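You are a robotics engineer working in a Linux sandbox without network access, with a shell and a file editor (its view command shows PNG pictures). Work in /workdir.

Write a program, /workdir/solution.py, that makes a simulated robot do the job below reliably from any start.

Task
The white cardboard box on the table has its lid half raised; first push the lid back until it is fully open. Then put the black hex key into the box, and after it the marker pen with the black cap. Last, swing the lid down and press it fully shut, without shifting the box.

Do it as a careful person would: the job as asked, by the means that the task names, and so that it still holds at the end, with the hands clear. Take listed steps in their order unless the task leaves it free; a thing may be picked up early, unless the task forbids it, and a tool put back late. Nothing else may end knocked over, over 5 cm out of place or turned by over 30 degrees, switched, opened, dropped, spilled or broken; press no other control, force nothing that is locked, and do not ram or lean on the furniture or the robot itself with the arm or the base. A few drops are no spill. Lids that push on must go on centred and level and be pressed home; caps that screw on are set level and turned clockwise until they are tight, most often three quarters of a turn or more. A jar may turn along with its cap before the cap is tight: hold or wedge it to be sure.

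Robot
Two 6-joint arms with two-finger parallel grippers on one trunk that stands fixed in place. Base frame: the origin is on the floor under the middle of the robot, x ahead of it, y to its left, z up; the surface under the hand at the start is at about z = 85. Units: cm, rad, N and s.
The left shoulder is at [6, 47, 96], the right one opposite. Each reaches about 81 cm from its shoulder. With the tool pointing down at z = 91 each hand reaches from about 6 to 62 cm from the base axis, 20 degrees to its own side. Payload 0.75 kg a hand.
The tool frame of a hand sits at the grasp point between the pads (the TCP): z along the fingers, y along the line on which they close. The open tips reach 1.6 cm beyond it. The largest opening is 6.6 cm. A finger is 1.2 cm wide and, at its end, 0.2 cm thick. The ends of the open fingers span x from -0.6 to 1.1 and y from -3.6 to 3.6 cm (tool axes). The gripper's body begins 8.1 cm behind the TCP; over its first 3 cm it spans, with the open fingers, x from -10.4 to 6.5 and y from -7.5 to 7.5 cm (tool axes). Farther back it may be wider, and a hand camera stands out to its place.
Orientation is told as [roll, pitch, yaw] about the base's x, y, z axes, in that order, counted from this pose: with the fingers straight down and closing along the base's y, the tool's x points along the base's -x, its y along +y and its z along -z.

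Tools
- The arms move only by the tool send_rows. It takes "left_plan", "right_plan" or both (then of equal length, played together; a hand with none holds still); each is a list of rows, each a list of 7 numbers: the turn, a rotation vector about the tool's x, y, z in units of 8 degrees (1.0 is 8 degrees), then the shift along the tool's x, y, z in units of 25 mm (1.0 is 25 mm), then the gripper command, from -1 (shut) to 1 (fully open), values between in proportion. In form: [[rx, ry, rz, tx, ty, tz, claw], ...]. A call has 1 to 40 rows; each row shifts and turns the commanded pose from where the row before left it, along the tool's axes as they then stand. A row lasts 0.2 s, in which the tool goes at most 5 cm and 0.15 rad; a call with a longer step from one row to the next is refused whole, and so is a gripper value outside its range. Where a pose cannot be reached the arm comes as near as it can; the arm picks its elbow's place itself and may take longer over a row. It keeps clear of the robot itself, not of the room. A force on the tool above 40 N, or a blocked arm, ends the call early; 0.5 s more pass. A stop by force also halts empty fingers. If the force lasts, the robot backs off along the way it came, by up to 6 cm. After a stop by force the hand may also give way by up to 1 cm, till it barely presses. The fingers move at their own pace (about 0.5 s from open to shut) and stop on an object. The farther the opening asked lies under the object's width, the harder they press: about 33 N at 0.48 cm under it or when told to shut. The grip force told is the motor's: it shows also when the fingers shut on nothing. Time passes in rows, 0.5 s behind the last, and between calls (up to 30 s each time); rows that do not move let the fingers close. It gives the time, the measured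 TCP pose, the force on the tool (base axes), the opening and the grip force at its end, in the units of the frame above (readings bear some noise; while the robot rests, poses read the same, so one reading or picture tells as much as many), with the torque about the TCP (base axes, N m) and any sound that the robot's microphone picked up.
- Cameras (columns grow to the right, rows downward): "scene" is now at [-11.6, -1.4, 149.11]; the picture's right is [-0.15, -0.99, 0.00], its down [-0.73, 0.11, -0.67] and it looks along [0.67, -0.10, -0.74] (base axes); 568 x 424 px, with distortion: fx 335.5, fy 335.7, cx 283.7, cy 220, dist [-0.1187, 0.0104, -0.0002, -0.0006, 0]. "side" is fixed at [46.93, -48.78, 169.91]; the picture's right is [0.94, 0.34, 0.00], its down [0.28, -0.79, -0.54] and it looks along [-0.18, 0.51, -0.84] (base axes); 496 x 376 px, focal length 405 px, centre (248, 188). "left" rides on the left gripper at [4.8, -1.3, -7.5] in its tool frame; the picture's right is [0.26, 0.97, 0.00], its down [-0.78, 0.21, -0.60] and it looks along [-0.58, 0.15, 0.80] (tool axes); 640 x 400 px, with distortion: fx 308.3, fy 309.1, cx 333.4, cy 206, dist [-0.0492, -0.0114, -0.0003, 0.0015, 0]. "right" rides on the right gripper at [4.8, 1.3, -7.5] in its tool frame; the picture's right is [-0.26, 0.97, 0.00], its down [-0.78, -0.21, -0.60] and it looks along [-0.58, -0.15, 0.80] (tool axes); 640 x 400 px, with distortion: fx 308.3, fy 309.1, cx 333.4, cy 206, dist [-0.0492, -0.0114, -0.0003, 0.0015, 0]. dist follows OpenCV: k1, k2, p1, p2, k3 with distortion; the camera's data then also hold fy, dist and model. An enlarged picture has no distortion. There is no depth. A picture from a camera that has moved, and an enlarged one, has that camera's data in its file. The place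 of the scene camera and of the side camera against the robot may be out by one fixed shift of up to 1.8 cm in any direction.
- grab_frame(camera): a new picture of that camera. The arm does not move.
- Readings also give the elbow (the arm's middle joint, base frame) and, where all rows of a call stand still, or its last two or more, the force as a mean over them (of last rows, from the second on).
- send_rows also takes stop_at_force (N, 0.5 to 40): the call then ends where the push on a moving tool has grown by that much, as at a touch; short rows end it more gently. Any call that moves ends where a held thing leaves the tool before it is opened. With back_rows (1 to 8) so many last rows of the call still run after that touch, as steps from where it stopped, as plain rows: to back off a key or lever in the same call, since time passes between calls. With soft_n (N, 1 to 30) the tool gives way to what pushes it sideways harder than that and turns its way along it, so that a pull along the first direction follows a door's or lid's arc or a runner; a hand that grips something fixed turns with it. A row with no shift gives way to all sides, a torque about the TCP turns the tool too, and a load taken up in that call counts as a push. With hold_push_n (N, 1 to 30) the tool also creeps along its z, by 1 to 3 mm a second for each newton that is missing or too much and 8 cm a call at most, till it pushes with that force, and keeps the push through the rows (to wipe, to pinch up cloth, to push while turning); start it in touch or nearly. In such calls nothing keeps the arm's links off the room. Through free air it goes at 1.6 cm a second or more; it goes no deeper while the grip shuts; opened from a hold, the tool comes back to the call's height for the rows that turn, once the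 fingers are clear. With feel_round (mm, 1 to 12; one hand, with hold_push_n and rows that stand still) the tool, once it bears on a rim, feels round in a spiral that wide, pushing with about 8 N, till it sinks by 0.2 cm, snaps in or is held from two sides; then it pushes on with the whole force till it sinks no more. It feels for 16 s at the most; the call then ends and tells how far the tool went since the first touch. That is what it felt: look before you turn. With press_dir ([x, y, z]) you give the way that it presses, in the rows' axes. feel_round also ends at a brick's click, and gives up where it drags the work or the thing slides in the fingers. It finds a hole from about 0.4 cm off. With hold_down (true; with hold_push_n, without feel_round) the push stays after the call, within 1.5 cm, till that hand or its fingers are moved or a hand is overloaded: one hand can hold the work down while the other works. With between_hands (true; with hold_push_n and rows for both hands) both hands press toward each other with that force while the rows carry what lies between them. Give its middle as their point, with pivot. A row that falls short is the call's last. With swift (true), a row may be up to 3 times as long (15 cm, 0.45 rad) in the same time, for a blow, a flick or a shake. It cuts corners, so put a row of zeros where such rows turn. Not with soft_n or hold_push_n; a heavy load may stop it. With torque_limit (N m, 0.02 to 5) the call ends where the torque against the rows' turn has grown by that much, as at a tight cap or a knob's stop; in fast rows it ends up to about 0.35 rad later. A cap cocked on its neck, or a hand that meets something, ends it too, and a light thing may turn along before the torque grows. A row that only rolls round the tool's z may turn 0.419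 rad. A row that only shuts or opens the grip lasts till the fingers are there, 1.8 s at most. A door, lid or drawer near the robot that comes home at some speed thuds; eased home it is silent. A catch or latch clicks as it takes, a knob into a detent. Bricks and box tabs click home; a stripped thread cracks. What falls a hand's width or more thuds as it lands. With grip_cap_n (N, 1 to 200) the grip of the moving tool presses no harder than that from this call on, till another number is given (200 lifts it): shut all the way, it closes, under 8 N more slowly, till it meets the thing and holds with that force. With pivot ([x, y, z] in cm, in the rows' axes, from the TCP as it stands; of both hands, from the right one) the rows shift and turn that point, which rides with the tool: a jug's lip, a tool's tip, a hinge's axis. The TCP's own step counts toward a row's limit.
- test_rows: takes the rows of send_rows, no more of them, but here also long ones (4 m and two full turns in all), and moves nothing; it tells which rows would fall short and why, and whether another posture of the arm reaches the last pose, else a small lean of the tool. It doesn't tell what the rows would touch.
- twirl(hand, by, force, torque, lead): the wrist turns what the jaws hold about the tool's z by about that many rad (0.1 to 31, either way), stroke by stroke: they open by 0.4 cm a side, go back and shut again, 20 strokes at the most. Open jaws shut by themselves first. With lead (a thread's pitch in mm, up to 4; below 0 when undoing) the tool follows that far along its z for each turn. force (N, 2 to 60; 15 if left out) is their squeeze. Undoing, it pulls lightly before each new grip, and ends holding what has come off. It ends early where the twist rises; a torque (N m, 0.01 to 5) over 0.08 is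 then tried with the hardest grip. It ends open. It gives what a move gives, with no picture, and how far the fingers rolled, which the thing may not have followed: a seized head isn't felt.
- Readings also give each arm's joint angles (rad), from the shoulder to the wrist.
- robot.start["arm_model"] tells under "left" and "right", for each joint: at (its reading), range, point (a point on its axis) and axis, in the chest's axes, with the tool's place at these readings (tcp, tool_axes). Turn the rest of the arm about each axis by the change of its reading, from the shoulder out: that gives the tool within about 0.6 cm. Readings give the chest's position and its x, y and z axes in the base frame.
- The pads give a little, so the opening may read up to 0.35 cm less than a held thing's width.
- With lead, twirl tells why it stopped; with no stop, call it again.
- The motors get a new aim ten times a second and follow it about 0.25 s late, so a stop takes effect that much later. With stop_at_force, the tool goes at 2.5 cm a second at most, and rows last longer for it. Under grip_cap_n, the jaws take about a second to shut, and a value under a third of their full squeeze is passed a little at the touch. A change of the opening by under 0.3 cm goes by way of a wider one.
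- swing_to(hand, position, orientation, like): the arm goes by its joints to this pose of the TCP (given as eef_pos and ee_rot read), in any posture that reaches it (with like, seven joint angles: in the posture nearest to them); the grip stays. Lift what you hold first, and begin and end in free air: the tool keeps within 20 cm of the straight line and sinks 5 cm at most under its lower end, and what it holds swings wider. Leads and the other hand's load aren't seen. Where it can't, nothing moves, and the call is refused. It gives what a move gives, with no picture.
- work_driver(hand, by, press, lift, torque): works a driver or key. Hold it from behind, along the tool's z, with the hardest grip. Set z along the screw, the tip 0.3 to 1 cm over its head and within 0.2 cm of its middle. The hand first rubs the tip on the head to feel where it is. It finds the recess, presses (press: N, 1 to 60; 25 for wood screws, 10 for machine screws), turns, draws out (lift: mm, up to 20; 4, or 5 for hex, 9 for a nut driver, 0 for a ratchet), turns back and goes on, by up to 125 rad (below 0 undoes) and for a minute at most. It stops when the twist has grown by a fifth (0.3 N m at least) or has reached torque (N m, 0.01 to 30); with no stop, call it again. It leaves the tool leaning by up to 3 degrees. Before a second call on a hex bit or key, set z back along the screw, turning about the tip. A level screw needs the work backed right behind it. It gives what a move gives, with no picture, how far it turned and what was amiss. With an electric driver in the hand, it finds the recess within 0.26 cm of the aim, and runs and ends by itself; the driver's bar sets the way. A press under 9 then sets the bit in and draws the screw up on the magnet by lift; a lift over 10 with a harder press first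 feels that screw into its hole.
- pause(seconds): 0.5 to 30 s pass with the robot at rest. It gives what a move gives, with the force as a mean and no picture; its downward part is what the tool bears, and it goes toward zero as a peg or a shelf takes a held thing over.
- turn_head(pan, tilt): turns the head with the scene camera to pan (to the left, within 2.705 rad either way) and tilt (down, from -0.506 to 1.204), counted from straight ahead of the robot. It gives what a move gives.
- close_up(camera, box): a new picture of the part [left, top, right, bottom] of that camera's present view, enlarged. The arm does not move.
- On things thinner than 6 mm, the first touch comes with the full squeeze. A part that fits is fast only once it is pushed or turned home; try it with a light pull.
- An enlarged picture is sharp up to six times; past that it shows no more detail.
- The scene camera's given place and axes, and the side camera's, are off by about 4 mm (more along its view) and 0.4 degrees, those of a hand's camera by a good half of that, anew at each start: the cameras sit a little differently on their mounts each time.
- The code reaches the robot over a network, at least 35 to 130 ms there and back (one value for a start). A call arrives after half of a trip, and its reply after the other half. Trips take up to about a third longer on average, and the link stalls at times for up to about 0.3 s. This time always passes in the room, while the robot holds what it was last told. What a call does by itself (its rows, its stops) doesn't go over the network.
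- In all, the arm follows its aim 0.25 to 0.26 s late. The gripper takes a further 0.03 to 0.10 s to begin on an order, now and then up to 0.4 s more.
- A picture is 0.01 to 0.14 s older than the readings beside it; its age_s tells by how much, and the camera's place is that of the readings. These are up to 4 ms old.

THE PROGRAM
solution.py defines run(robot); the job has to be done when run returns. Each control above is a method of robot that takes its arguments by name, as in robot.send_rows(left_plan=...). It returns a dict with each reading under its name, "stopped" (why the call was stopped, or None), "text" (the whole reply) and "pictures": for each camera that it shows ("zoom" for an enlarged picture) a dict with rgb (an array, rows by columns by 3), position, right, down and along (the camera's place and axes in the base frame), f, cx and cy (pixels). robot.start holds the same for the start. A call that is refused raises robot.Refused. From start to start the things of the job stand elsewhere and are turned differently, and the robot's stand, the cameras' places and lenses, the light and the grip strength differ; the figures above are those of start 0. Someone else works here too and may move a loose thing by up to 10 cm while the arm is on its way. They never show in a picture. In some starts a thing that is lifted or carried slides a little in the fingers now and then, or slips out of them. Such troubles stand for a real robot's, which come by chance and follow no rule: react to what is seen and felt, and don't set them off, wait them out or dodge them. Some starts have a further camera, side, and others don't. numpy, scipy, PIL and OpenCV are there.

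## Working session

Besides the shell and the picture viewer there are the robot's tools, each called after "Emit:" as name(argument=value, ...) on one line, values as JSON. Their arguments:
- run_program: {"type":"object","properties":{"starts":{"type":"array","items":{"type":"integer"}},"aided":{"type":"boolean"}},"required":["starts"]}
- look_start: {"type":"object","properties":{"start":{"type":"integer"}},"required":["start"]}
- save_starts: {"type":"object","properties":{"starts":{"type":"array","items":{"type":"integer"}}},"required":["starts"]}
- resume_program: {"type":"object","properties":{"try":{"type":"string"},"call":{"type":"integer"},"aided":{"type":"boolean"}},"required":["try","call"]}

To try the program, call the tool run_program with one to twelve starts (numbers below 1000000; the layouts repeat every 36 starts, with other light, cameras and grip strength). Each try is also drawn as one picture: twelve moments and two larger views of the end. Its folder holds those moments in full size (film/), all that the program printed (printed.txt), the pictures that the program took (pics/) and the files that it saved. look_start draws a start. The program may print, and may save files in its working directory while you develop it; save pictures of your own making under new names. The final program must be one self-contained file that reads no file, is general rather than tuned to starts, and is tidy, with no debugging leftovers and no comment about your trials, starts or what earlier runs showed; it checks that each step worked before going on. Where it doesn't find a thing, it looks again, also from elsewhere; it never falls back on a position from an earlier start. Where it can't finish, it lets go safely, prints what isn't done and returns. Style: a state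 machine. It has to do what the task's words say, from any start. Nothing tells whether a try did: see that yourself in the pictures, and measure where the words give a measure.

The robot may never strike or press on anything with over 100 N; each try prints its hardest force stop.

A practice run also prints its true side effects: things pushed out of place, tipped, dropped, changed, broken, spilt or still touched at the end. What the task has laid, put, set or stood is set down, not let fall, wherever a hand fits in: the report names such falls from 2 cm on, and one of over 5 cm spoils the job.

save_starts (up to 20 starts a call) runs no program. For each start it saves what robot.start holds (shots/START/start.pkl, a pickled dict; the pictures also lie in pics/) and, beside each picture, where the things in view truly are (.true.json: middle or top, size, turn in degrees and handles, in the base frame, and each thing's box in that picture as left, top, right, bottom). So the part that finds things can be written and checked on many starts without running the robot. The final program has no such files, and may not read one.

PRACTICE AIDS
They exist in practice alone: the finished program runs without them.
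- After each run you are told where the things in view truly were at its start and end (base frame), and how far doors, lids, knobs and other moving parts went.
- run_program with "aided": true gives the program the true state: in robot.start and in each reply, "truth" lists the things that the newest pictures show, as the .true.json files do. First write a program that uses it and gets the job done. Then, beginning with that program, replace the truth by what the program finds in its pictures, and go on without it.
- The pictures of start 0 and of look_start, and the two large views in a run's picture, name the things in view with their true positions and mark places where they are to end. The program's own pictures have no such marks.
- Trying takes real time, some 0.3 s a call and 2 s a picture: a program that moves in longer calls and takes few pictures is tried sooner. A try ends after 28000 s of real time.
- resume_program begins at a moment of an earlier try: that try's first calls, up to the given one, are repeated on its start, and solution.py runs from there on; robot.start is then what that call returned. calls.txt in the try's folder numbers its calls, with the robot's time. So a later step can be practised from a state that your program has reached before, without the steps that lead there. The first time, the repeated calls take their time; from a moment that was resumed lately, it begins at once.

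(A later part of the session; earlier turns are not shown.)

```bash
cd /workdir && cat src/h_plan.py
```

```text
# ---------------------------------------------------------------- planning: ways and looks

def reach_cost(arm, frames):
    return strain(arm.reach.slack(frames).min(axis=-1), 0.5, 5.0, 1.2)


def drop_risk(bench, x, height):
    """The cost of carrying a thing for a cm: should it slip, it bounces about as far as it falls."""
    return 0.001 * height + 0.06 * np.exp(np.minimum((bench.edge - x) / np.maximum(0.9 * height, 1.0), 1.0))


def plan_route(bench, arm, goal, effort):
    """Three waypoints from where the hand is to a pose, the least gap on the way to each, and the route's cost."""
    start, hand, loaded = arm.pose, hand_balls(arm.opening), len(arm.load) > 0
    near_end = np.linspace(0.15, 1, 7)[:, None] ** 1.6

    def margins(poses):
        """The gaps to the table, round the hand and round its load; and the arm's slack."""
        frames = tool_frame(poses)
        height = height_of(frames, np.vstack([hand, arm.load]))
        gaps = [1.5 * (height - 1.5) if loaded else 0.5 * height, bench.room(*arm.reach.filled(frames, hand))]
        if loaded:
            gaps.append(bench.room(frames.to_world(arm.load[:, :3]), arm.load[:, 3]))
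        return np.array(gaps), arm.reach.slack(frames)

    def path_of(numbers):
        first, second = arm.reach.raised(start, *numbers.T[:5]), arm.reach.raised(goal, *numbers.T[5:])
        return np.concatenate([start + near_end * (first - start)[:, None], between(first, second, count),
                               goal + near_end[-2::-1] * (second - goal)[:, None]], axis=1)

    def needed(path, end, gaps_there):
        """The gaps to keep, which grow with the distance from a tight end of the route."""
        least, away = np.minimum(0.6 * gaps_there, gaps_there - 0.3), length(path[..., :3] - end[:3])
        return np.maximum(np.minimum(least + 0.08 * away, 1.8), np.minimum(least + 0.4 * away, 0.3))

    def cost(numbers):
        path = path_of(numbers)
        gaps, slack = margins(path)
        spare = (gaps - np.minimum(needed(path, start, start_gaps), needed(path, goal, goal_gaps))).min(axis=0)
        toll = 0.012 + loaded * drop_risk(bench, path[:, 1:, 0], path[:, 1:, 2] - TABLE)
        return (strain(spare.min(axis=1), 0.0, 2.0, 0.6) + 1.5 * np.exp(-0.5 * np.maximum(spare, 0)).mean(axis=1)
                + strain(slack.min(axis=1), least_slack, least_slack + 2, 0.5)
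                + (toll * apart(path[:, 1:], path[:, :-1])).sum(axis=1))

    (start_gaps, start_slack), (goal_gaps, goal_slack) = margins(start[None, None]), margins(goal[None, None])
    least_slack = min(0.5, start_slack.min() - 0.3, goal_slack.min() - 0.3)
    count = 6 + int(length(goal[:3] - start[:3]) / 2.5 + 4 * abs(goal[3] - start[3]))
    bounds = [(0, 24), (-4, 24), (-0.3, 0.6), (-12, 12), (-0.4, 0.4)] * 2
    numbers, total = optimise(cost, bounds, 400 * effort, np.zeros(10), rounds=10)
    path = path_of(numbers[None])[0]
    gaps = [part.min() for part in np.split(margins(path)[0].min(axis=0), [7, 7 + count])]
    return np.array([path[6], path[6 + count], goal]), gaps, total


def sees(box, arm, frames, points):
    """Which points the camera of the open hand sees from these frames."""
    hidden = arm.eye.lookup(arm.behind_fingers(WIDE), arm.eye.project(frames.to_local(points)), True)
    return ~hidden & ~box.hides(box.to_local(points), box.to_local(frames.to_world(arm.eye.position[None])))


def plan_look(bench, arm, points, distance, like=None):
    """A pose from which the open hand's camera sees most of these points, not unlike a given one, and its cost."""
    eye, middle = arm.eye, points.mean(axis=0)
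    balls, bearing = hand_balls(WIDE), arm.reach.bearing(middle)
    turn, keep_turn = (np.array([bearing, 0, 0]), 0.05) if like is None else (like[3:], 0.35)

    def poses(numbers):
        turned = np.c_[np.zeros((len(numbers), 3)), numbers[:, :3]]
        spot = eye.position + numbers[:, 5:] * unit(eye.rays(numbers[:, 3:5]))
        return shifted(turned, middle - apply(tool_frame(turned).axes, spot))

    def cost(numbers):
        frames = tool_frame(poses(numbers))
        seen, sight = sees(bench.box, arm, frames, points), unit(frames.to_world(eye.position[None])[:, 0] - middle)
        gap = np.minimum(bench.room(*arm.reach.filled(frames, balls)), height_of(frames, balls))
        return (4 * (1 - seen.mean(axis=1)) + 1.5 * (1 - sight[:, 2])
                + 0.8 * np.abs(numbers[:, 5] / distance - 1) + keep_turn * np.abs(numbers[:, 0] - turn[0])
                + 0.5 * length(numbers[:, 1:3] - turn[1:]) + reach_cost(arm, frames[:, None])
                + strain(gap, 2.5 if arm.looks else 4.5, 6.5, 0.4))

    bounds = [(bearing - 2.8, bearing + 2.8), (-1, 1), (-1, 1), (0.2 * eye.width, 0.8 * eye.width),
              (0.1 * eye.height, 0.8 * eye.height), (0.9 * distance, 55)]
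    numbers, total = optimise(cost, bounds, 2000)
    return arm.reach.poses(tool_frame(poses(numbers[None])[0])), total


# ---------------------------------------------------------------- planning: the lid

class Stroke:
    """One push that swings the lid from one angle to another, with the shut fingers or one of the open ones.

    Its nine numbers: the tool's yaw and lean, the fingertip's place along and out from the hinge, and how much the
    yaw, the lean and the latter change on the way.
    """

    STAND_OFF, DRAW_BACK = 1.6, 4.0

    def __init__(self, bench, arm, end, finger):
        self.bench, self.box, self.arm, self.end = bench, bench.box, arm, end
        self.pressing = end == 0
        self.start = max(self.box.lid, np.radians(12)) if self.pressing else self.box.lid
        self.side = 1 if end > self.start else -1
        self.opening = WIDE if finger else 0.0
        self.tip = TIP + finger * WIDE / 2 * LEFT
        self.pusher = np.vstack([finger_balls(self.opening, side) for side in (-1, 1) if side != -finger])
        self.balls = np.vstack([self.pusher, body_balls()] + ([finger_balls(WIDE, -finger)] if finger else []))
        bearing = arm.reach.bearing(self.box.origin)
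        places = [(-4, 4), (9.2, 9.7)] if self.pressing else [(-8.6, 8.6), (5.5, 9.7)]
        bounds = [(bearing - 2.8, bearing + 2.8), (-1.1, 1.1), (-1.1, 1.1), *places,
                  (-0.6, 0.6), (-0.6, 0.6), (-0.6, 0.6), (0, 0) if self.pressing else (-2, 2)]
        self.numbers, self.cost = optimise(self._cost, bounds, 1600)

    def _touch(self, along, out, off):
        """How far the finger's balls must stand back from the lid to just touch it."""
        radii = self.pusher[:, 3]
        beyond = np.maximum(np.abs(along) - Box.HALF_LENGTH, 0) ** 2 + np.maximum(out - Box.LID, 0) ** 2
        flap = Box.FLAP * (out > Box.LID - 0.6) * (self.side > 0)
        back = flap - self.side * off + np.sqrt(np.maximum(radii ** 2 - beyond, 0))
        return np.where(beyond < radii ** 2, back, -4.0).max(axis=-1)

    def _poses(self, numbers, count):
        """The poses from hovering before the push to hovering after it, their lid angles, and the contact's slant."""
        shares = np.linspace(0, 1, count)[:, None]
        lids = self.start + shares[:, 0] * (self.end - self.start)
        now = numbers[:, None, :5] + shares * np.insert(numbers[:, None, 5:], 3, 0, axis=-1)
        turned = np.concatenate([np.zeros(now.shape[:2] + (3,)), now[..., :3]], axis=-1)
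        axes = tool_frame(turned).axes
        outward, inner = Box.lid_axes(lids)
        away = self.side * inner @ self.box.axes.T
        place = self.box.to_world(Box.HINGE + now[..., 3:4] * AHEAD + now[..., 4:] * outward) - apply(axes, self.tip)
        local = self.box.to_local(Frame(place, axes).to_world(self.pusher[:, :3])).astype(np.float32)
        along, out, off = self.box.from_lid(local, np.float32(lids[:, None]))
        back = self._touch(along, out, off)
        slant = np.max([np.abs(self._touch(along + a, out + b, off) - back) for a, b in ((1, 0), (-1, 0), (0, 1), (0, -1))],
                       axis=(0, 2))
        pushing = shifted(turned, place + back[..., None] * away)
        ready = shifted(pushing[:, [0, -1]], self.STAND_OFF * away[[0, -1]])
        hover = shifted(ready, -self.DRAW_BACK * axes[:, [0, -1]][..., 2])
        poses = np.concatenate([hover[:, :1], ready[:, :1], pushing, ready[:, 1:], hover[:, 1:]], axis=1)
        return poses, np.pad(lids, 2, "edge"), slant

    def _cost(self, numbers):
        poses, lids, slant = self._poses(numbers, 3 + int(abs(self.end - self.start) / 0.3))
        frames = tool_frame(poses)
        to_lid, to_rest = self.bench.gaps(*self.arm.reach.filled(frames, self.balls), lids[:, None])
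        to_lid[:, 1:-1, :len(self.pusher)] = np.inf
        to_rest[:, :, :len(self.pusher)] += 0.6 * self.pressing
        gap = np.minimum(np.minimum(to_lid, to_rest).min(axis=-1), height_of(frames, self.balls)).min(axis=-1)
        leverage = np.minimum(numbers[:, 4], numbers[:, 4] + numbers[:, 8])
        lean = length(poses[..., 4:])
        return (strain(gap, 0.9, 2.6) + strain(-slant, -1.3, 0.0, 1.5) + strain(leverage, 5.0, 10.0, 0.4)
                + reach_cost(self.arm, frames) + 0.1 * length(numbers[:, 5:8]) + 0.15 * lean.max(axis=1) ** 2
                + self.pressing * (0.04 * np.abs(numbers[:, 3]) + 0.7 * lean[:, -1] ** 2))

    def path(self):
        poses, _, _ = self._poses(self.numbers[None], 2 + int(abs(self.end - self.start) / 0.09))
        return self.arm.reach.poses(tool_frame(poses[0]))


def plan_stroke(bench, arms, ends):
    """The best push toward the first of these lid angles, or if that is awkward toward a later one."""
    best = None
    for rank, end in enumerate(ends):
        for finger in (0,) if end == 0 else (0, 1, -1):
            for arm in arms:
                if length(bench.box.origin - arm.mount) < 86:
                    stroke = Stroke(bench, arm, end, finger)
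                    stroke.cost += 0.35 * rank
                    best = stroke if best is None or stroke.cost < best.cost else best
            if best is not None and best.cost < 0.75 + 0.35 * rank:
                return best
    return best


# ---------------------------------------------------------------- planning: the key and the pen
#
# A grip is four numbers: how far along a handle, the tool's pitch and roll against it, and a choice of the handle
# and of which way round the hand is.

def grip_bounds(kind):
    return [(0, 1), (-0.65, 0.65), (-kind.most_roll, kind.most_roll), (0, 2 * len(kind.handles) - 0.01)]


def grip_frame(thing, grips):
    """The tool's frame in the thing's, with a fingertip just down on the table."""
    share, pitch, roll, choice = np.moveaxis(grips, -1, 0)
    handle, radius = thing.kind.handles[choice.astype(int) // 2] * (1, thing.side, 1), thing.kind.radius
    along = handle[..., 1, :] - handle[..., 0, :]
    axes = (about(UP, np.arctan2(along[..., 1], along[..., 0])) @ about(AHEAD, roll) @ about(LEFT, pitch)
            @ about(UP, np.pi * np.floor(choice)) @ POINTING_DOWN)
    x, y, z = np.moveaxis(np.abs(axes[..., 2, :]), -1, 0)
    depth = TIP[2] - (radius - 0.55 * x - (radius + 0.2) * y) / z
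    return Frame(handle[..., 0, :] + share[..., None] * along - apply(axes, stack(TIP[0], 0.0, depth)), axes)


def grip_cost(kind, grips):
    share, pitch, roll, choice = grips.T[:4]
    return 0.7 * (share - 0.7) ** 2 + 0.7 * (pitch / 0.65) ** 2 + 0.9 * (roll / kind.most_roll) ** 2 + choice // 2


def approach_opening(kind):
    return 2 * kind.radius + 2.0


def release_opening(kind):
    return 2 * kind.radius + 0.7


def handling(bench, arm, thing, lying, grip, hovering, opening, lid):
    """A straight move between a hover and gripping the thing as it lies: its poses, and the hand's and thing's gaps."""
    down = arm.reach.poses(lying @ grip)
    poses = np.concatenate([down[:, None], between(down, arm.reach.raised(down, *hovering), 4)], axis=1)
    frames = tool_frame(poses)
    hand_gap = bench.room(*arm.reach.filled(frames, hand_balls(opening)), lid, thing.kind)
    carried = (frames @ grip.inverse()[:, None]).to_world(thing.core)
    return poses, frames, carried, hand_gap, bench.room(carried, thing.kind.radius, lid, thing.kind)


def table_move(bench, arm, thing, lying, grips, back, lid):
    """Picking the thing from the table or setting it down there: the poses from the table up, and the cost."""
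    kind = thing.kind
    poses, frames, _, hand_gap, thing_gap = handling(bench, arm, thing, lying, grip_frame(thing, grips), (4.5, back),
                                                     approach_opening(kind), lid)
    squeeze = np.minimum(thing_gap.min(axis=1) - np.minimum(thing_gap[:, 0], 1.5), 0)
    return poses, (strain(hand_gap.min(axis=1), 0.4, 2.0) + reach_cost(arm, frames) + 0.02 * np.abs(back)
                   + strain(height_of(frames[:, 0], body_balls()), 1.5, 4.0) - squeeze
                   + strain(frames[:, 0].to_world(TIP[None])[:, 0, 0] - bench.edge, 0.7, 3.5))


def box_move(bench, arm, thing, grips, numbers):
    """Setting the thing down in the open box: the poses from the floor up, where it comes to lie, and the cost."""
    kind, box = thing.kind, bench.box
    x, y, yaw, pitch, roll, lift, *hovering = numbers.T
    grip = grip_frame(thing, grips)
    axes = about(UP, box.yaw + yaw) @ about(AHEAD, roll) @ about(LEFT, pitch)
    resting = Frame(box.to_world(stack(x, y, Box.FLOOR)), axes)
    lowest = np.minimum(height_of(resting, np.c_[thing.core, np.full(len(thing.core), kind.radius)]),
                        height_of(resting @ grip, hand_balls(release_opening(kind))))
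    rise = Box.FLOOR + lift - lowest
    poses, frames, carried, hand_gap, thing_gap = handling(bench, arm, thing, resting.shifted(rise[:, None] * UP), grip,
                                                           hovering, release_opening(kind), Box.OPEN)
    fall = carried[:, 0, :, 2].mean(axis=1) - TABLE - Box.FLOOR - kind.radius
    inside = -box.outside(box.to_local(carried[:, 0])).max(axis=1) - kind.radius
    over_rim = np.minimum(carried[:, -1, :, 2].min(axis=1) - TABLE - kind.radius,
                          height_of(frames[:, -1], hand_balls(0.0))) - Box.HEIGHT
    cost = (0.3 * fall ** 2 + strain(-fall, -4.0, -3.0) + strain(hand_gap.min(axis=1), 0.45, 1.8, 1.3)
            + strain(np.minimum(thing_gap.min(axis=1), inside), 0.6, 2.8) + strain(over_rim, 1.2, 2.2, 0.2)
            + reach_cost(arm, frames) + 0.02 * np.abs(hovering[1]) + 0.4 * np.abs(hovering[2]) + 0.2 * np.abs(roll))
    return poses, resting, cost


def plan_laying(bench, arm):
    """The poses, from the table up, of an arc that draws a dangling thing down flat on a bare place nearby."""
    start, balls = arm.pose, hand_balls(WIDE / 2)
    along, up = np.array([(9, 1.6), (9, 2.7), (9, 6), (4.5, 11), (0, 14.5)]).T * [[arm.dangling], [1]]

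    def frames_of(numbers):
        x, y, yaw = numbers.T[..., None]
        return tool_frame(stack(x + along * np.cos(yaw), y + along * np.sin(yaw), TABLE + up, yaw, 0.0, 0.0))

    def cost(numbers):
        frames = frames_of(numbers)
        return (strain(bench.room(*arm.reach.filled(frames, balls)).min(axis=1), 1.0, 4.0) + reach_cost(arm, frames)
                + strain(bench.bare_around(frames.position, None).min(axis=1), 2.5, 7.0)
                + 0.02 * apart(arm.reach.poses(frames[:, -1]), start))

    numbers, _ = optimise(cost, [(bench.front, 62), (-50, 50), (-np.pi, np.pi)], 3200)
    return arm.reach.poses(frames_of(numbers[None])[0])


Carry = namedtuple("Carry", "cost legs grip pick put spot numbers")
BACK = (-2.0, 4.0)


def plan_carry(bench, thing, legs, seed=()):
    """The first of the carries that take the thing into the box.

    Each leg is an arm and the lid's angle at the time. The last leg ends in the box; any before it end on the table,
    where the next leg's arm can pick the thing up. The numbers begin with this grip and end with that arm's.
    """
    kind, (arm, lid) = thing.kind, legs[0]

    def into_box(grips, numbers):
        put, resting, cost = box_move(bench, arm, thing, grips, numbers)
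        return put, resting, cost, 0.0

    def onto_table(grips, numbers):
        (x, y, yaw, back), onward = numbers.T[:4], numbers[:, 4:]
        lying = Frame(stack(x, y, TABLE + kind.radius), about(UP, yaw))
        put, cost = table_move(bench, arm, thing, lying, grips, back, lid)
        _, onward_cost = table_move(bench, legs[1][0], thing, lying, onward[:, :4], onward[:, 4], legs[1][1])
        bare = bench.bare_around(lying.to_world(thing.core), kind).min(axis=1) - kind.radius
        cost = cost + strain(bare, 0.3, 3.5, 0.7) + 25 * drop_risk(bench, x, 11.0) - 0.4
        return put, lying, cost, onward_cost + 1.5 * grip_cost(kind, onward)

    def rate(numbers):
        grips = numbers[:, :4]
        pick, pick_cost = table_move(bench, arm, thing, thing.frame, grips, numbers[:, 4], lid)
        put, lying, cost, later = (onto_table if legs[1:] else into_box)(grips, numbers[:, 5:])
        return cost + pick_cost + grip_cost(kind, grips), later, pick, put, lying

    bounds = grip_bounds(kind) + [BACK]
    if legs[1:]:
        bounds += [(bench.front + 1, 62), (-35, 35), (-4.0, 4.0), BACK, *grip_bounds(kind), BACK]
    else:
        bounds += [(-4.5, 4.5), (-2.5, 2.5), (-np.pi / 2, 1.5 * np.pi), (-0.3, 0.3), (-0.5, 0.5), (0.5, 3.5),
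                   (8.0, 13.0), (-2.0, 7.0), (-0.1, 0.4)]
    numbers, _ = optimise(lambda pool: sum(rate(pool)[:2]), bounds, 3200, seed, rounds=20)
    cost, _, pick, put, lying = rate(numbers[None])
    spot = Thing(kind, *lying.position[0, :2], np.arctan2(*lying.axes[0, 1::-1, 0]), thing.side)
    return Carry(cost[0], legs, numbers[:4], pick[0], put[0], spot, numbers)


def plan_chain(bench, thing, legs, seed, budget):
    """The first carry, with the cost of all the legs; planning stops where the budget is spent."""
    carry = plan_carry(bench, thing, legs, seed)
    if carry.cost >= IMPOSSIBLE:
        return carry._replace(cost=np.inf)
    if len(legs) == 1 or carry.cost >= budget:
        return carry
    onward = plan_chain(bench, carry.spot, legs[1:], carry.numbers[-5:], budget - carry.cost)
    return carry._replace(cost=carry.cost + onward.cost)


def best_chain(bench, thing, arms, lid, detour, seed):
    """The best way into the box, or None. With the lid not yet open, it begins with a move on the table.

    Every stop on the table adds the detour to the cost.
    """
    def nearest_first(place, most):
        near = [arm for arm in arms if length(place - arm.mount) < most]
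        return sorted(near, key=lambda arm: length(place - arm.mount))

    takers, pickers = nearest_first(bench.box.origin, 76), nearest_first(thing.frame.position, 78)
    chains = [[(arm, lid)] for arm in pickers if arm in takers and lid == Box.OPEN]
    chains += [[(arm, lid), (taker, Box.OPEN)] for taker in takers for arm in pickers]
    chains += [[(arm, lid), (taker, lid), (taker, Box.OPEN)] for taker in takers[:1] for arm in pickers
               if arm is not taker and lid != Box.OPEN]
    best, least = None, np.inf
    for legs in chains:
        extra = detour * (len(legs) - 1)
        if least > extra + 0.7 * len(legs) + 0.5:
            carry = plan_chain(bench, thing, legs, seed, least - extra)
            if carry.cost + extra < least:
                least = carry.cost + extra
                best = carry._replace(cost=least)
    return best
```

```bash
cd /workdir && sed -n 1,420p src/k_job.py
```

```text
# ---------------------------------------------------------------- the scene camera

class Lookout:
    """The camera on the head, with a correction of its tilt and height once the box has shown what they are."""

    def __init__(self, robot):
        self.robot, self.change, self.view = robot, None, None
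        self.least_likeness = {KEY: 0.76, PEN: 0.76}

    def face(self, pan):
        self.robot.turn_head(pan=pan, tilt=0.8)
        self.change = None

    def _corrected(self, picture):
        view = View(picture)
        return view if self.change is None else view.moved(self.change, view.position)

    def picture(self):
        self.view = self._corrected(self.robot.grab_frame(camera="scene")["pictures"]["scene"])
        return self.view

    def close_up(self, points, margin):
        window = self.view.window(points, margin)
        if window is None:
            raise Trouble("that place is out of the scene camera's sight")
        return self._corrected(self.robot.close_up(camera="scene", box=window)["pictures"]["zoom"])

    def measure_box(self, rough, expected_lid):
        """The box from a close-up, or None if that does not bear out the rough guess."""
        def rating(fit):
            return fit.rating() + 0.5 * fit.quality + 0.03 * (abs(fit.box.lid - expected_lid) < 0.15)

        guesses = [rough]
        for lid in (expected_lid, rough.twin_lid(self.view.position)):
            if lid < Box.OPEN + 0.15 and all(abs(lid - box.lid) > 0.15 for box in guesses):
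                guesses.append(rough.with_lid(lid))
        evidence = Evidence(self.close_up(np.vstack([box.to_world(box.outline(3.0)[0]) for box in guesses]), 20), rough)
        sigma = [0.6, 0.6, 0.03, 0.06] + ([0.006, 0.006, 0.006, 0, 0, 0.7] if self.change is None else [0] * 6)
        fit = max((Fit(evidence, box, sigma).search((4, 2), 400).polished(25) for box in guesses), key=rating)
        self.fit = fit
        if fit.quality < 0.4:
            return None
        if self.change is None:
            self.change = fit.change[4:]
            self.view = self.view.moved(self.change, self.view.position)
        return fit.box

    def find(self, kind, bench):
        """The thing, sought all over the table and confirmed in a close-up, or None."""
        tried, best, least = np.zeros_like(self.view.valid), None, self.least_likeness[kind]
        for _ in range(3):
            rough = least < 0.93 and find_thing(kind, self.view, tried, bench, np.array([bench.front + 24, -14]), 50, 0.5)
            if not rough:
                break
            middle = rough.frame.position
            view = self.close_up(middle + 14 * heading(np.arange(8) * np.pi / 4), 4)
            best = find_thing(kind, view, ~view.valid, bench, middle, 18, least) or best
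            least = least if best is None else best.likeness
            tried |= rough.cover(self.view, 0.8)
        return best

    def misled(self, thing):
        """Asks for a better likeness from now on, since a hand found nothing where this thing seemed to lie."""
        if thing.likeness < 0.88:
            self.least_likeness[thing.kind] = max(self.least_likeness[thing.kind], thing.likeness + 0.03)


# ---------------------------------------------------------------- the job

State = Enum("State", "START SURVEY SEARCH OPEN RAISE FETCH SET_DOWN CLOSE RECOVER FINISH END")


class Job:
    """The state machine. SURVEY checks what has been achieved and picks the next action; actions return to it."""

    ORDER = (KEY, PEN)
    FULLY_OPEN = Box.OPEN - np.radians(5)
    TRIES = {State.SURVEY: 50, State.SEARCH: 6, State.OPEN: 8, State.RAISE: 3, State.FETCH: 16, State.SET_DOWN: 18,
             State.CLOSE: 9, State.RECOVER: 18}

    def __init__(self, robot):
        self.robot, self.lookout = robot, Lookout(robot)
        self.arms = [Arm(robot, name) for name in ("left", "right")]
        self.bench, self.kind, self.carry, self.holder = None, None, None, None
        self.opened, self.stowed, self.pressed_at, self.shut = False, [], [], False
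        self.ready, self.hints, self.tries, self.trust_box = set(), {}, Counter(), False

    def run(self):
        steps = {State.START: self.start, State.SURVEY: self.survey, State.SEARCH: self.search,
                 State.OPEN: self.open_lid, State.RAISE: self.raise_lid, State.FETCH: self.fetch,
                 State.SET_DOWN: self.set_down, State.CLOSE: self.close_lid, State.RECOVER: self.recover,
                 State.FINISH: self.finish}
        state = State.START
        while state is not State.END:
            self.tries[state] += 1
            if self.tries[state] > self.TRIES.get(state, 1):
                print(f"Giving up after too many tries at {state.name}.")
                state = State.FINISH
            try:
                state = steps[state]()
            except (Trouble, self.robot.Refused) as trouble:
                print(f"{state.name}: {trouble}")
                state = State.RECOVER

    # ---- moving about

    def travel(self, arm, goal, must=False):
        """Takes a hand to a pose by a clear way. If it must, it goes back along its trail until there is one."""
        route, gaps, cost = plan_route(self.bench, arm, goal, 1)
        if cost > 2.5:
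            route, gaps, cost = plan_route(self.bench, arm, goal, 4)
        if cost >= IMPOSSIBLE / 2:
            if not must or len(arm.trail) < 2:
                raise Trouble(f"no clear way for the {arm.name} hand")
            arm.retrace(len(arm.trail) - 1)
            return self.travel(arm, goal, must)
        arm.travelled = len(arm.trail)
        for first, last, gap, top_pace in zip([arm.pose, *route], route, gaps, (1.6, 2.8, 1.6)):
            rows, top_pace = (3, 1.6) if gap < 4 or arm is self.holder else (5, top_pace)
            pace = np.clip(0.7 * gap, 0.9, top_pace)
            for waypoint in between(first, last, int(np.ceil(len(arm.steps(first, last, pace)) / rows))):
                arm.follow(waypoint[None], pace, 2 * rows)
                arm.travelled = len(arm.trail)
                arm.check_load()
                if not must and length(waypoint[:3] - self.bench.box.origin) < 34:
                    self.check_box()

    def park(self, arms):
        for arm in arms:
            if apart(arm.pose, arm.parking) > 4:
                self.travel(arm, arm.parking, must=True)

    def look_at(self, arm, points, distance, like=None):
        """Takes the open hand to where its camera sees these points."""
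        pose, cost = plan_look(self.bench, arm, points, distance, like)
        if cost >= IMPOSSIBLE:
            raise Trouble(f"the {arm.name} hand cannot get a view")
        self.park(other for other in self.arms if other is not arm)
        self.travel(arm, pose)
        arm.grip(WIDE)

    def look_for(self, arm, kind, middle, half, least):
        return find_thing(kind, arm.picture(), arm.behind_fingers(WIDE), self.bench, middle, half, least)

    def check_box(self):
        """Makes sure that the box still stands where it was surveyed."""
        box = self.bench.box
        fit = None if self.trust_box else find_box(self.lookout.picture(), box, [box.lid])
        if fit is not None and fit.box.apart(box) > 1.6:
            self.trust_box = True
            self.bench.block(fit.box.to_world(fit.box.outline(0.7)[0]))
            raise Trouble("the box seems to have been moved")

    def calibrate(self, arm, like=None):
        """Measures the arm's error by looking at the box, from a pose like the one that it is to work in."""
        box = self.bench.box
        wanted = arm.looks + (1 if arm.looks or like is None else 2)
        for attempt in range(4):
            self.look_at(arm, box.to_world(box.outline(4.0)[0]), 27 + 3 * attempt, like if arm.looks else None)
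            fit = Fit(Evidence(arm.picture(), box), box, [0, 0, 0, 0.03, *arm.uncertainty()], arm.frame.position)
            fit = fit.search().polished()
            self.fit = fit
            if fit.quality > 0.45 and fit.seen > 0.3:
                arm.learn(fit.change[4:], fit.covariance[4:, 4:])
            if arm.looks >= wanted:
                return
        raise Trouble(f"the {arm.name} camera does not show the box clearly")

    # ---- looking

    def start(self):
        """Parks the hands. One that is out beside the bench is drawn back round the bench's post first."""
        for arm in self.arms:
            pose, way = arm.pose, []
            outward = np.sign(arm.mount[1])
            if outward * (pose[1] - arm.mount[1]) > 5:
                inside = arm.mount[1] + 11 * outward
                way = [np.r_[arm.mount[0] + 9, y, pose[2:]] for y in (outward * max(abs(pose[1]), abs(inside)), inside)]
            arm.follow(np.array(way + [arm.parking]), pace=2.5, rows=5)
            arm.trail = [arm.parking]
        self.lookout.face(-0.1)
        return State.SURVEY

    def locate_box(self):
        last = self.bench and self.bench.box
        lids = [Box.HALF_RAISED] if last is None else [last.lid]
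        for pan in (None, -0.1, 0.35, -0.55):
            if pan is not None:
                self.lookout.face(pan)
                lids = np.radians([0, 40, 75, 110, 150])
            fit = find_box(self.lookout.picture(), last, lids)
            box = fit and self.lookout.measure_box(fit.box, Box.HALF_RAISED if last is None else last.lid)
            if box:
                self.trust_box &= last is not None and box.apart(last) < 1.0
                return box
        raise Trouble("the box is nowhere to be seen")

    def survey(self):
        self.park(self.arms)
        box, known = self.locate_box(), self.bench.things if self.bench else {}
        bench = Bench(box, self.lookout.view, {})
        for kind in (PEN, KEY):
            if kind not in self.stowed:
                seen, before = self.lookout.find(kind, bench), known.get(kind)
                convincing = seen is not None and (before is None or seen.likeness > before.likeness - 0.12)
                bench.note(kind, seen if convincing else before)
        self.bench = Bench(box, bench.view, bench.things)
        return self.next_action()

    def next_action(self):
        bench = self.bench
        is_open = bench.box.lid > self.FULLY_OPEN
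        self.opened |= is_open
        waiting = [kind for kind in self.ORDER if kind not in self.stowed]
        if not waiting:
            self.shut = self.lid_is_home()
            return State.FINISH if self.shut else State.CLOSE
        for self.kind in waiting[:1] if is_open else waiting:
            if self.kind not in bench.things:
                return State.SEARCH
            if not is_open and self.kind not in self.ready and self.must_move_first():
                return State.FETCH
        if not is_open:
            return State.OPEN
        if bench.in_box(bench.things[self.kind]):
            self.note(self.kind, bench.things[self.kind])
            return self.next_action()
        self.carry = self.plan(Box.OPEN)
        return State.RAISE if self.carry is None and self.plan(Box.UPRIGHT) else State.FETCH

    def lid_is_home(self):
        """Whether the lid lies flat, and either sank by its last few degrees under a press or withstood a second."""
        lid = np.degrees(self.bench.box.lid)
        return lid < 3.3 and (len(self.pressed_at) > 1 or any(3 < before - lid < 9 for before in self.pressed_at))

    def note(self, kind, thing):
        self.bench.note(kind, thing)
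        if thing is not None and self.bench.in_box(thing):
            print(f"The {kind.name} lies in the box.")
            self.stowed.append(kind)

    def plan(self, lid):
        """The best way to bring the present thing into the box; the more it has been moved, the more direct."""
        kind = self.kind
        return best_chain(self.bench, self.bench.things[kind], self.arms, lid, 0.8 + 0.3 * self.tries[kind] ** 2,
                          self.hints.get(kind, ()))

    def must_move_first(self):
        """Whether the open lid would be so much in the way of the present thing that it is better moved now."""
        later, box = self.plan(Box.OPEN), self.bench.box
        cost = np.inf if later is None else later.cost + 3 * box.under_open_lid(self.bench.things[self.kind].points).mean()
        self.carry = self.plan(box.lid) if cost > 3.2 else None
        if self.carry is not None and self.carry.cost < cost - 0.3:
            return True
        self.ready.add(self.kind)
        return False

    def search(self):
        """Looks with the hands' cameras where the scene camera cannot, and then over the rest of the table."""
        bench, box = self.bench, self.bench.box
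        places = bench.places[1::3, 1::3]
        hidden = grow(bench.behind_box, 3)[1::3, 1::3]
        near = np.min([length(places - arm.mount) for arm in self.arms], axis=0) < 74
        inside = box.outside(box.to_local(places)) < -0.5
        zones = [inside] if self.opened else []
        zones += [hidden & ~inside & near]
        zones += [bench.bare[1::3, 1::3] & near & (np.abs(places[..., 1] - y) < 14) for y in (-14, -40, 12)]
        for zone in zones:
            points = places[zone] + 0.4 * UP
            for _ in range(2):
                if len(points) < 6:
                    break
                arm = min(self.arms, key=lambda arm: plan_look(bench, arm, points, 30)[1])
                if not arm.looks:
                    self.calibrate(arm)
                self.look_at(arm, points, 30)
                thing = self.look_for(arm, self.kind, points.mean(axis=0), 32, 0.7 if zone is inside else 0.8)
                if thing is not None:
                    self.note(self.kind, thing)
                    return State.SURVEY
                points = points[~sees(box, arm, arm.frame, points)]
        print(f"The {self.kind.name} was not found.")
        return State.RAISE if box.lid > self.FULLY_OPEN else State.SURVEY

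    # ---- the lid

    def push_lid(self, ends):
        stroke = plan_stroke(self.bench, self.arms, ends)
        if stroke is None or stroke.cost >= IMPOSSIBLE:
            raise Trouble("no hand can get at the lid")
        arm, path = stroke.arm, stroke.path()
        self.stroke = stroke
        if not (stroke.pressing and arm.looks):
            self.calibrate(arm, path[len(path) // 2])
        arm.grip(stroke.opening)
        self.travel(arm, path[0])
        arm.settle(path[0], 0.4)
        arm.follow(path[1:2])
        if arm.settle(path[1]) > 0.8:
            raise Trouble(f"the {arm.name} hand does not get to the lid")
        self.bench.box = self.bench.box.with_lid(Box.OPEN if stroke.end == Box.TOPPLED else stroke.end)
        arm.follow(path[2:-2 - stroke.pressing], pace=0.5)
        if stroke.pressing:
            self.pressed_at.append(np.degrees(stroke.box.lid))
            arm.press_down(3.0 * len(self.pressed_at), 2.5)
        arm.follow(path[-2:])
        self.trust_box = False
        return State.SURVEY

    def open_lid(self):
        """The lid runs on to its stop once it leans far enough back; a push against the stop would tip the box."""
        lid = self.bench.box.lid
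        return self.push_lid([Box.TOPPLED, (lid + Box.TOPPLED) / 2] if lid < np.radians(120) else [Box.OPEN])

    def raise_lid(self):
        """Stands the lid up for the while, to get at a thing that has come to lie under it."""
        self.ready.discard(self.kind)
        return self.push_lid([Box.UPRIGHT])

    def close_lid(self):
        lid = np.degrees(self.bench.box.lid)
        ends = [65, 100, 125] if lid > 95 else [0, 35]
        return self.push_lid([np.radians(end) for end in ends if end == 0 or end < lid - 12])

    # ---- the key and the pen

    def fetch(self):
        bench, kind, carry = self.bench, self.kind, self.carry
        expected = bench.things[kind]
        if carry is None:
            print(f"No way found to carry what looks like the {kind.name}.")
            self.lookout.misled(expected)
            bench.note(kind, None)
            return State.SEARCH
        arm = carry.legs[0][0]
        if len(carry.legs) == 1 or not arm.looks:
            self.calibrate(arm, carry.put[0] if len(carry.legs) == 1 else None)
        self.look_at(arm, expected.surroundings(), 20, carry.pick[0])
        thing = self.look_for(arm, kind, expected.frame.position, 20, 0.78)
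        bench.note(kind, thing)
        if thing is None:
            self.lookout.misled(expected)
        if thing is None or length(thing.points - expected.points).max() > 3.5:
            raise Trouble(f"the {kind.name} is not where it was")
        carry = plan_carry(bench, thing, carry.legs, carry.numbers)
        if carry.cost >= IMPOSSIBLE:
            raise Trouble(f"the {kind.name} cannot be picked up as planned")
        arm.grip(approach_opening(kind))
        self.travel(arm, carry.pick[-1])
        self.carry = carry._replace(pick=self.line_up(arm, thing, carry))
        self.pick_up(arm, thing)
        return State.SET_DOWN

    def line_up(self, arm, thing, carry):
        """The poses of the pick, turned and moved sideways to where the hovering hand's camera shows the thing."""
        arm.settle(carry.pick[-1], 0.4)
        seen = find_again(thing, arm.picture(), arm.behind_fingers(approach_opening(thing.kind)), self.bench)
        if seen is None:
            raise Trouble(f"the {thing.kind.name} is no longer under the hand")
        before, now = (each.frame @ grip_frame(thing, carry.grip) for each in (thing, seen))
        across = unit(now.axes[:, 1] * (1, 1, 0))
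        return carry.pick + np.r_[across * (across @ (now.position - before.position)), wrap(seen.yaw - thing.yaw), 0, 0]

    def pick_up(self, arm, thing):
        kind, poses = thing.kind, self.carry.pick
        if abs(self.lower(arm, poses)) > 0.9 or length(arm.pose[:2] - poses[0, :2]) > 1.2:
            raise Trouble(f"the {arm.name} hand does not get down to the {kind.name}")
        arm.grip(release_opening(kind))
        arm.press_down(2.0, 1.0)
        arm.grip(0.0)
        if not max(0.1, 2 * kind.radius - 0.7) < arm.opening < 2 * kind.radius + 0.5:
            arm.grip(approach_opening(kind))
            raise Trouble(f"the fingers missed the {kind.name}")
        self.holder = arm
        self.bench.note(kind, None)
        arm.load = np.c_[grip_frame(thing, self.carry.grip).to_local(thing.core), np.full(len(thing.core), kind.radius)]
        arm.watch_load()
        arm.follow(poses[1:], pace=0.8)

    @staticmethod
    def lower(arm, poses):
        """Comes down along these poses (lowest first) till it bears lightly; gives the fingertips' height then."""
        arm.follow(poses[:0:-1], pace=0.8)
        if arm.settle(poses[1]) < 1.0:
            arm.follow((poses[:1] + poses[1:2]) / 2)
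        arm.press_down(2.0, 2.4)
        return arm.height()

    def set_down(self):
        arm, kind, carry = self.holder, self.kind, self.carry
        poses, into_box = carry.put, len(carry.legs) == 1
        self.travel(arm, poses[-1])
        if arm.opening < 0.1:
            raise Trouble(f"the {kind.name} is no longer in the hand")
        arm.settle(poses[-1], 0.3)
        if into_box:
            arm.follow(poses[-2::-1])
        if arm.settle(poses[0], 0.4) > 1.0 if into_box else self.lower(arm, poses) > 1.6:
            raise Trouble(f"the {arm.name} hand does not get down with the {kind.name}")
        self.let_go()
        self.bench.note(kind, carry.spot)
        arm.follow(poses[1:])
        self.trust_box = False
        if into_box:
            self.look_at(arm, carry.spot.surroundings(), 24, poses[0])
            self.note(kind, self.look_for(arm, kind, self.bench.box.origin, 14, 0.68))
        else:
            self.tries[kind] += 1
            self.hints[kind] = carry.numbers[-5:]
        return State.SURVEY

    def let_go(self):
        arm, self.holder = self.holder, None
        arm.forget_load()
        if arm.opening > 0.1:
            arm.grip(release_opening(self.kind))

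    # ---- when things go wrong, and the end

    def recover(self):
```

```bash
cd /workdir && sed -n 420,470p src/k_job.py && cat devtail.py lg.sh mv.sh build.py
```

```text
    def recover(self):
        """Backs out of a step that has failed, and lays a thing that is still held on the table."""
        if self.bench is None:
            return State.SURVEY if self.tries[State.SURVEY] else State.FINISH
        if self.holder is not None and self.holder.opening < 0.1:
            self.let_go()
        for arm in self.arms:
            if len(arm.trail) > arm.travelled or apart(arm.pose, arm.trail[-1]) > 2.5:
                arm.retrace(arm.travelled)
        if self.holder is not None:
            self.lay_down(self.holder)
        return State.SURVEY

    def lay_down(self, arm):
        """Lays the held thing back where it was; if it dangles, sets it on its end nearby and draws it down flat."""
        poses = plan_laying(self.bench, arm) if arm.dangling else self.carry.pick
        self.travel(arm, poses[-1], must=True)
        if arm.dangling:
            arm.press_down(3.0, 5.0)
            arm.press_down(3.0, 8.0, poses[0, :2] - poses[-1, :2])
            poses = poses[:3]
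        self.lower(arm, poses)
        self.let_go()
        arm.follow(poses[1:])

    def finish(self):
        """Frees and clears the hands, and tells how far the job has got."""
        try:
            if self.bench is not None:
                self.recover()
                self.park(self.arms)
        except (Trouble, self.robot.Refused) as trouble:
            print(f"FINISH: {trouble}")
        missing = ["opening the lid"] * (not self.opened)
        missing += [f"putting the {kind.name} into the box" for kind in self.ORDER if kind not in self.stowed]
        missing += ["pressing the lid shut"] * (not self.shut)
        print("Not done: " + ", ".join(missing) + "." if missing else "Done: key and pen are in the box, its lid is shut.")
        return State.END


def run(robot):
    Job(robot).run()
import time as _time, pickle as _pickle, traceback as _tb, builtins as _bi
np.set_printoptions(precision=2, suppress=True, linewidth=200)
_LOG = []
_S = {'n': 0, 'truth': {}, 'pics': 0, 't': 0, 'cpu': _time.process_time()}
def LOG(*a):
    with open('log.txt', 'a') as f:
        f.write(f"[{_S['n']:3d} {_S['t']:5.0f}s] " + ' '.join(str(x) for x in a) + '\n')
def print(*a):
    LOG('PRINT', *a); _bi.print(*a)
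class _Robot:
    def __init__(self, robot):
        self._r, self.start, self.Refused = robot, robot.start, robot.Refused
        self._note(robot.start)
    def _note(self, r):
        for t in r.get('truth') or []:
            if t['name'] in ('toy box', 'box lid', 'hex key', 'marker pen'): _S['truth'][t['name']] = t
        _S['t'] = r.get('time_s', _S['t'])
    def __getattr__(self, name):
        def call(**k):
            r = getattr(self._r, name)(**k); _S['n'] += 1; self._note(r)
            with open('moves.txt', 'a') as f:
                h = 'left' if 'left_plan' in k or k.get('camera') == 'left' else 'right'
                T = _S['truth']
                f.write(f"{_S['n']} {_S['t']:.1f} {name} {h} rows={len(k.get(h + '_plan', []))} { {a: b for a, b in k.items() if 'plan' not in a and a != 'press_dir'} } p={r.get(h + '_eef_pos')} r={r.get(h + '_ee_rot')} F={r.get(h + '_contact_force')} o={r.get(h + '_opening')} g={r.get(h + '_gripper_force')} stop={r.get('stopped')} lid={T.get('box lid', {}).get('now')} box={T.get('toy box', {}).get('centre')} key={T.get('hex key', {}).get('centre')} pen={T.get('marker pen', {}).get('centre')}\n")
                extra = [l for l in r['text'].split('\n') if any(w in l.lower() for w in ('sound', 'click', 'thud', 'heard', 'short', 'slid', 'left the'))]
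                if extra: f.write('      ' + ' | '.join(extra)[:400] + '\n'); LOG('TEXT', ' | '.join(extra)[:200])
            return r
        return call
def _tbox(box):
    T = _S['truth']
    s = f"box {box.origin[:2]} yaw {np.degrees(box.yaw):.1f} lid {np.degrees(box.lid):.1f}"
    if 'toy box' in T:
        s += f" | err {box.origin[:2] - T['toy box']['centre'][:2]} {np.degrees(wrap(box.yaw - np.radians(T['toy box']['yaw']))):.1f} true lid {T.get('box lid', {}).get('now')}"
    return s
def _tthing(th):
    if th is None: return 'None'
    s = f"{th.kind.name} {th.frame.position[:2]} yaw {np.degrees(th.yaw):.0f} side {th.side} sc {th.likeness:.2f}"
    t = _S['truth'].get(th.kind.name)
    if t:
        yaw = np.radians(t['yaw']); c = np.array(t['centre']) - about(UP, yaw) @ (0, 1.55 * (th.kind is KEY) * th.side, 0)
        s += f" | err {th.frame.position[:2] - c[:2]} {np.degrees(wrap(th.yaw - yaw)):.0f} z {t['centre'][2]}"
    return s
def _wrap(owner, name, after=None, before=None):
    old = owner[name] if isinstance(owner, dict) else getattr(owner, name)
    def new(*a, **k):
        t0 = _time.process_time()
        if before: LOG(name, before(*a, **k))
        r = old(*a, **k)
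        if after: LOG('  ' + name, after(r, *a, **k), f'({_time.process_time() - t0:.1f}s)')
        return r
    if isinstance(owner, dict): owner[name] = new
    else: setattr(owner, name, new)
def _dump(job, tag):
    b = job.bench
    if b is None: return
    arms = [{k: v for k, v in a.__dict__.items() if k in ('name', 'offsets', 'doubt', 'looks', 'claw', 'load', 'opening')} | {'reading': (a.reading.position, a.reading.axes)} for a in job.arms]
    v = b.view
    _pickle.dump({'view': {k: x for k, x in v.__dict__.items() if k != 'source'}, 'box': (*b.box.origin[:2], b.box.yaw, b.box.lid), 'arms': arms,
                  'things': {k.name: (*t.frame.position[:2], t.yaw, t.side) for k, t in b.things.items()}, 'truth': _S['truth']}, open(f"bench_{_S['n']:03d}.pkl", 'wb'))
for _n in ('start', 'survey', 'search', 'open_lid', 'raise_lid', 'fetch', 'set_down', 'close_lid', 'recover', 'finish'):
    _wrap(Job, _n, before=lambda job: '=' * 10 + f" cpu {_time.process_time() - _S['cpu']:.0f}")
_wrap(Job, 'next_action', before=lambda job: (_dump(job, ''), ' ; '.join(_tthing(t) for t in job.bench.things.values()))[1])
_wrap(Lookout, 'measure_box', after=lambda r, s, rough, *a: f"{_tbox(r) if r else 'None rough ' + _tbox(rough)} q {s.fit.quality:.2f} cam {s.fit.change[4:]}")
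_wrap(Lookout, 'find', after=lambda r, *a: _tthing(r))
_wrap(Job, 'look_for', after=lambda r, *a, **k: _tthing(r))
_wrap(Arm, 'learn', after=lambda r, a, c, cov: f"{a.name} saw {np.degrees(c[:3])} {c[3:]} sd {np.degrees(np.sqrt(np.diag(cov))[:3])} {np.sqrt(np.diag(cov))[3:]} total {np.degrees(a.error[:3])} {a.error[3:]}")
_wrap(Job, 'calibrate', after=lambda r, j, *a: f"q {j.fit.quality:.2f} seen {j.fit.seen:.2f}")
def _legs(legs): return ''.join(a.name[0] + ('' if l == Box.OPEN else "'") for a, l in legs)
_wrap(Job, 'plan', after=lambda r, j, lid, *a: f"{j.kind.name} lid {np.degrees(lid):.0f} " + ('None' if r is None else f"{_legs(r.legs)} cost {r.cost:.2f} grip {r.grip} spot {r.spot.frame.position[:2]}"))
_g = globals()
_wrap(_g, 'plan_stroke', after=lambda r, *a: 'None' if r is None else f"{r.arm.name} to {np.degrees(r.end):.0f} cost {r.cost:.2f} open {r.opening} n {r.numbers}")
_wrap(_g, 'plan_route', after=lambda r, b, a, g, e: f"{a.name} cost {r[2]:.2f} gaps {np.array(r[1])} to {g}")
_wrap(_g, 'plan_look', after=lambda r, b, a, *x: f"{a.name} cost {r[1]:.2f}")
_wrap(_g, 'plan_carry', after=lambda r, *x, **k: f"{_legs(r.legs)} cost {r.cost:.2f} grip {r.grip}")
_wrap(_g, 'find_again', after=lambda r, t, *x: _tthing(r))
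_wrap(Job, 'line_up', after=lambda r, j, a, t, c: f'{(r - c.pick)[0, :4]}')
_wrap(Arm, 'retrace', before=lambda a, k: f'{a.name} {len(a.trail)} -> {k}')
_wrap(Arm, 'height', after=lambda r, a: f'{a.name} {r:.2f}')
_wrap(Arm, 'settle', after=lambda r, a, *x: f"off {r:.2f}")
_wrap(Arm, 'press_down', before=lambda a, *x: f"{a.pose}", after=lambda r, a, *x: f"{a.pose} tipz {(a.frame.to_world(TIP[None]))[0, 2] - TABLE:.2f} F {a.reply[a.name + '_contact_force']}")
_wrap(Arm, 'watch_load', after=lambda r, a: f"marks {None if a.marks is None else a.marks.sum()}")
_bp = Arm.black_parts
def _black(a):
    r = _bp(a)
    if a.marks is not None: LOG(f'  kept {grow(r, 20)[a.marks].mean():.2f} {r[a.marks].mean():.2f}')
    return r
Arm.black_parts = _black
_wrap(_g, 'plan_laying', after=lambda r, *x: f"{r[0]} {r[-1]}")
_wrap(_g, 'find_box', after=lambda r, v, last, lids: 'None' if r is None else f"apart {0 if last is None else r.box.apart(last):.1f} q {r.quality:.2f} seen {r.seen:.2f}")
_wrap(Arm, 'grip', after=lambda r, a, o: f"{o} -> {a.opening}")
def run(robot):
    try:
        Job(_Robot(robot)).run()
    except Exception:
        LOG(_tb.format_exc()); raise
#!/bin/bash
# short log of a run
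f=$(ls -d runs/$1 | head -1); grep -v -E "plan_route|plan_look|settle|  grip |press_down|plan_carry|find_box apart 0|kept 1.00|kept 0.9" $f/log.txt | cut -c1-${2:-200}
#!/bin/bash
awk -v a=$2 -v b=$3 '($1+0>=a && $1+0<=b) || (/^   / && p) {p=1; print; next} {p=0}' runs/$1/moves.txt | sed -e 's/send_rows //; s/stop=None//; s/{} //; s/, /,/g' | cut -c1-${4:-210}
import glob,sys
parts=[open(f).read().strip('\n') for f in sorted(glob.glob('/workdir/src/*.py'))]
txt='\n\n\n'.join(parts)+'\n'
if 'dev' in sys.argv: txt+='\n\n'+open('/workdir/devtail.py').read()
for a in sys.argv[1:]:
    if a.endswith('.py'): txt+='\n\n'+open(a).read()
open('/workdir/solution.py','w').write(txt); compile(txt,'solution.py','exec'); print(len(txt.splitlines()),'lines')
```

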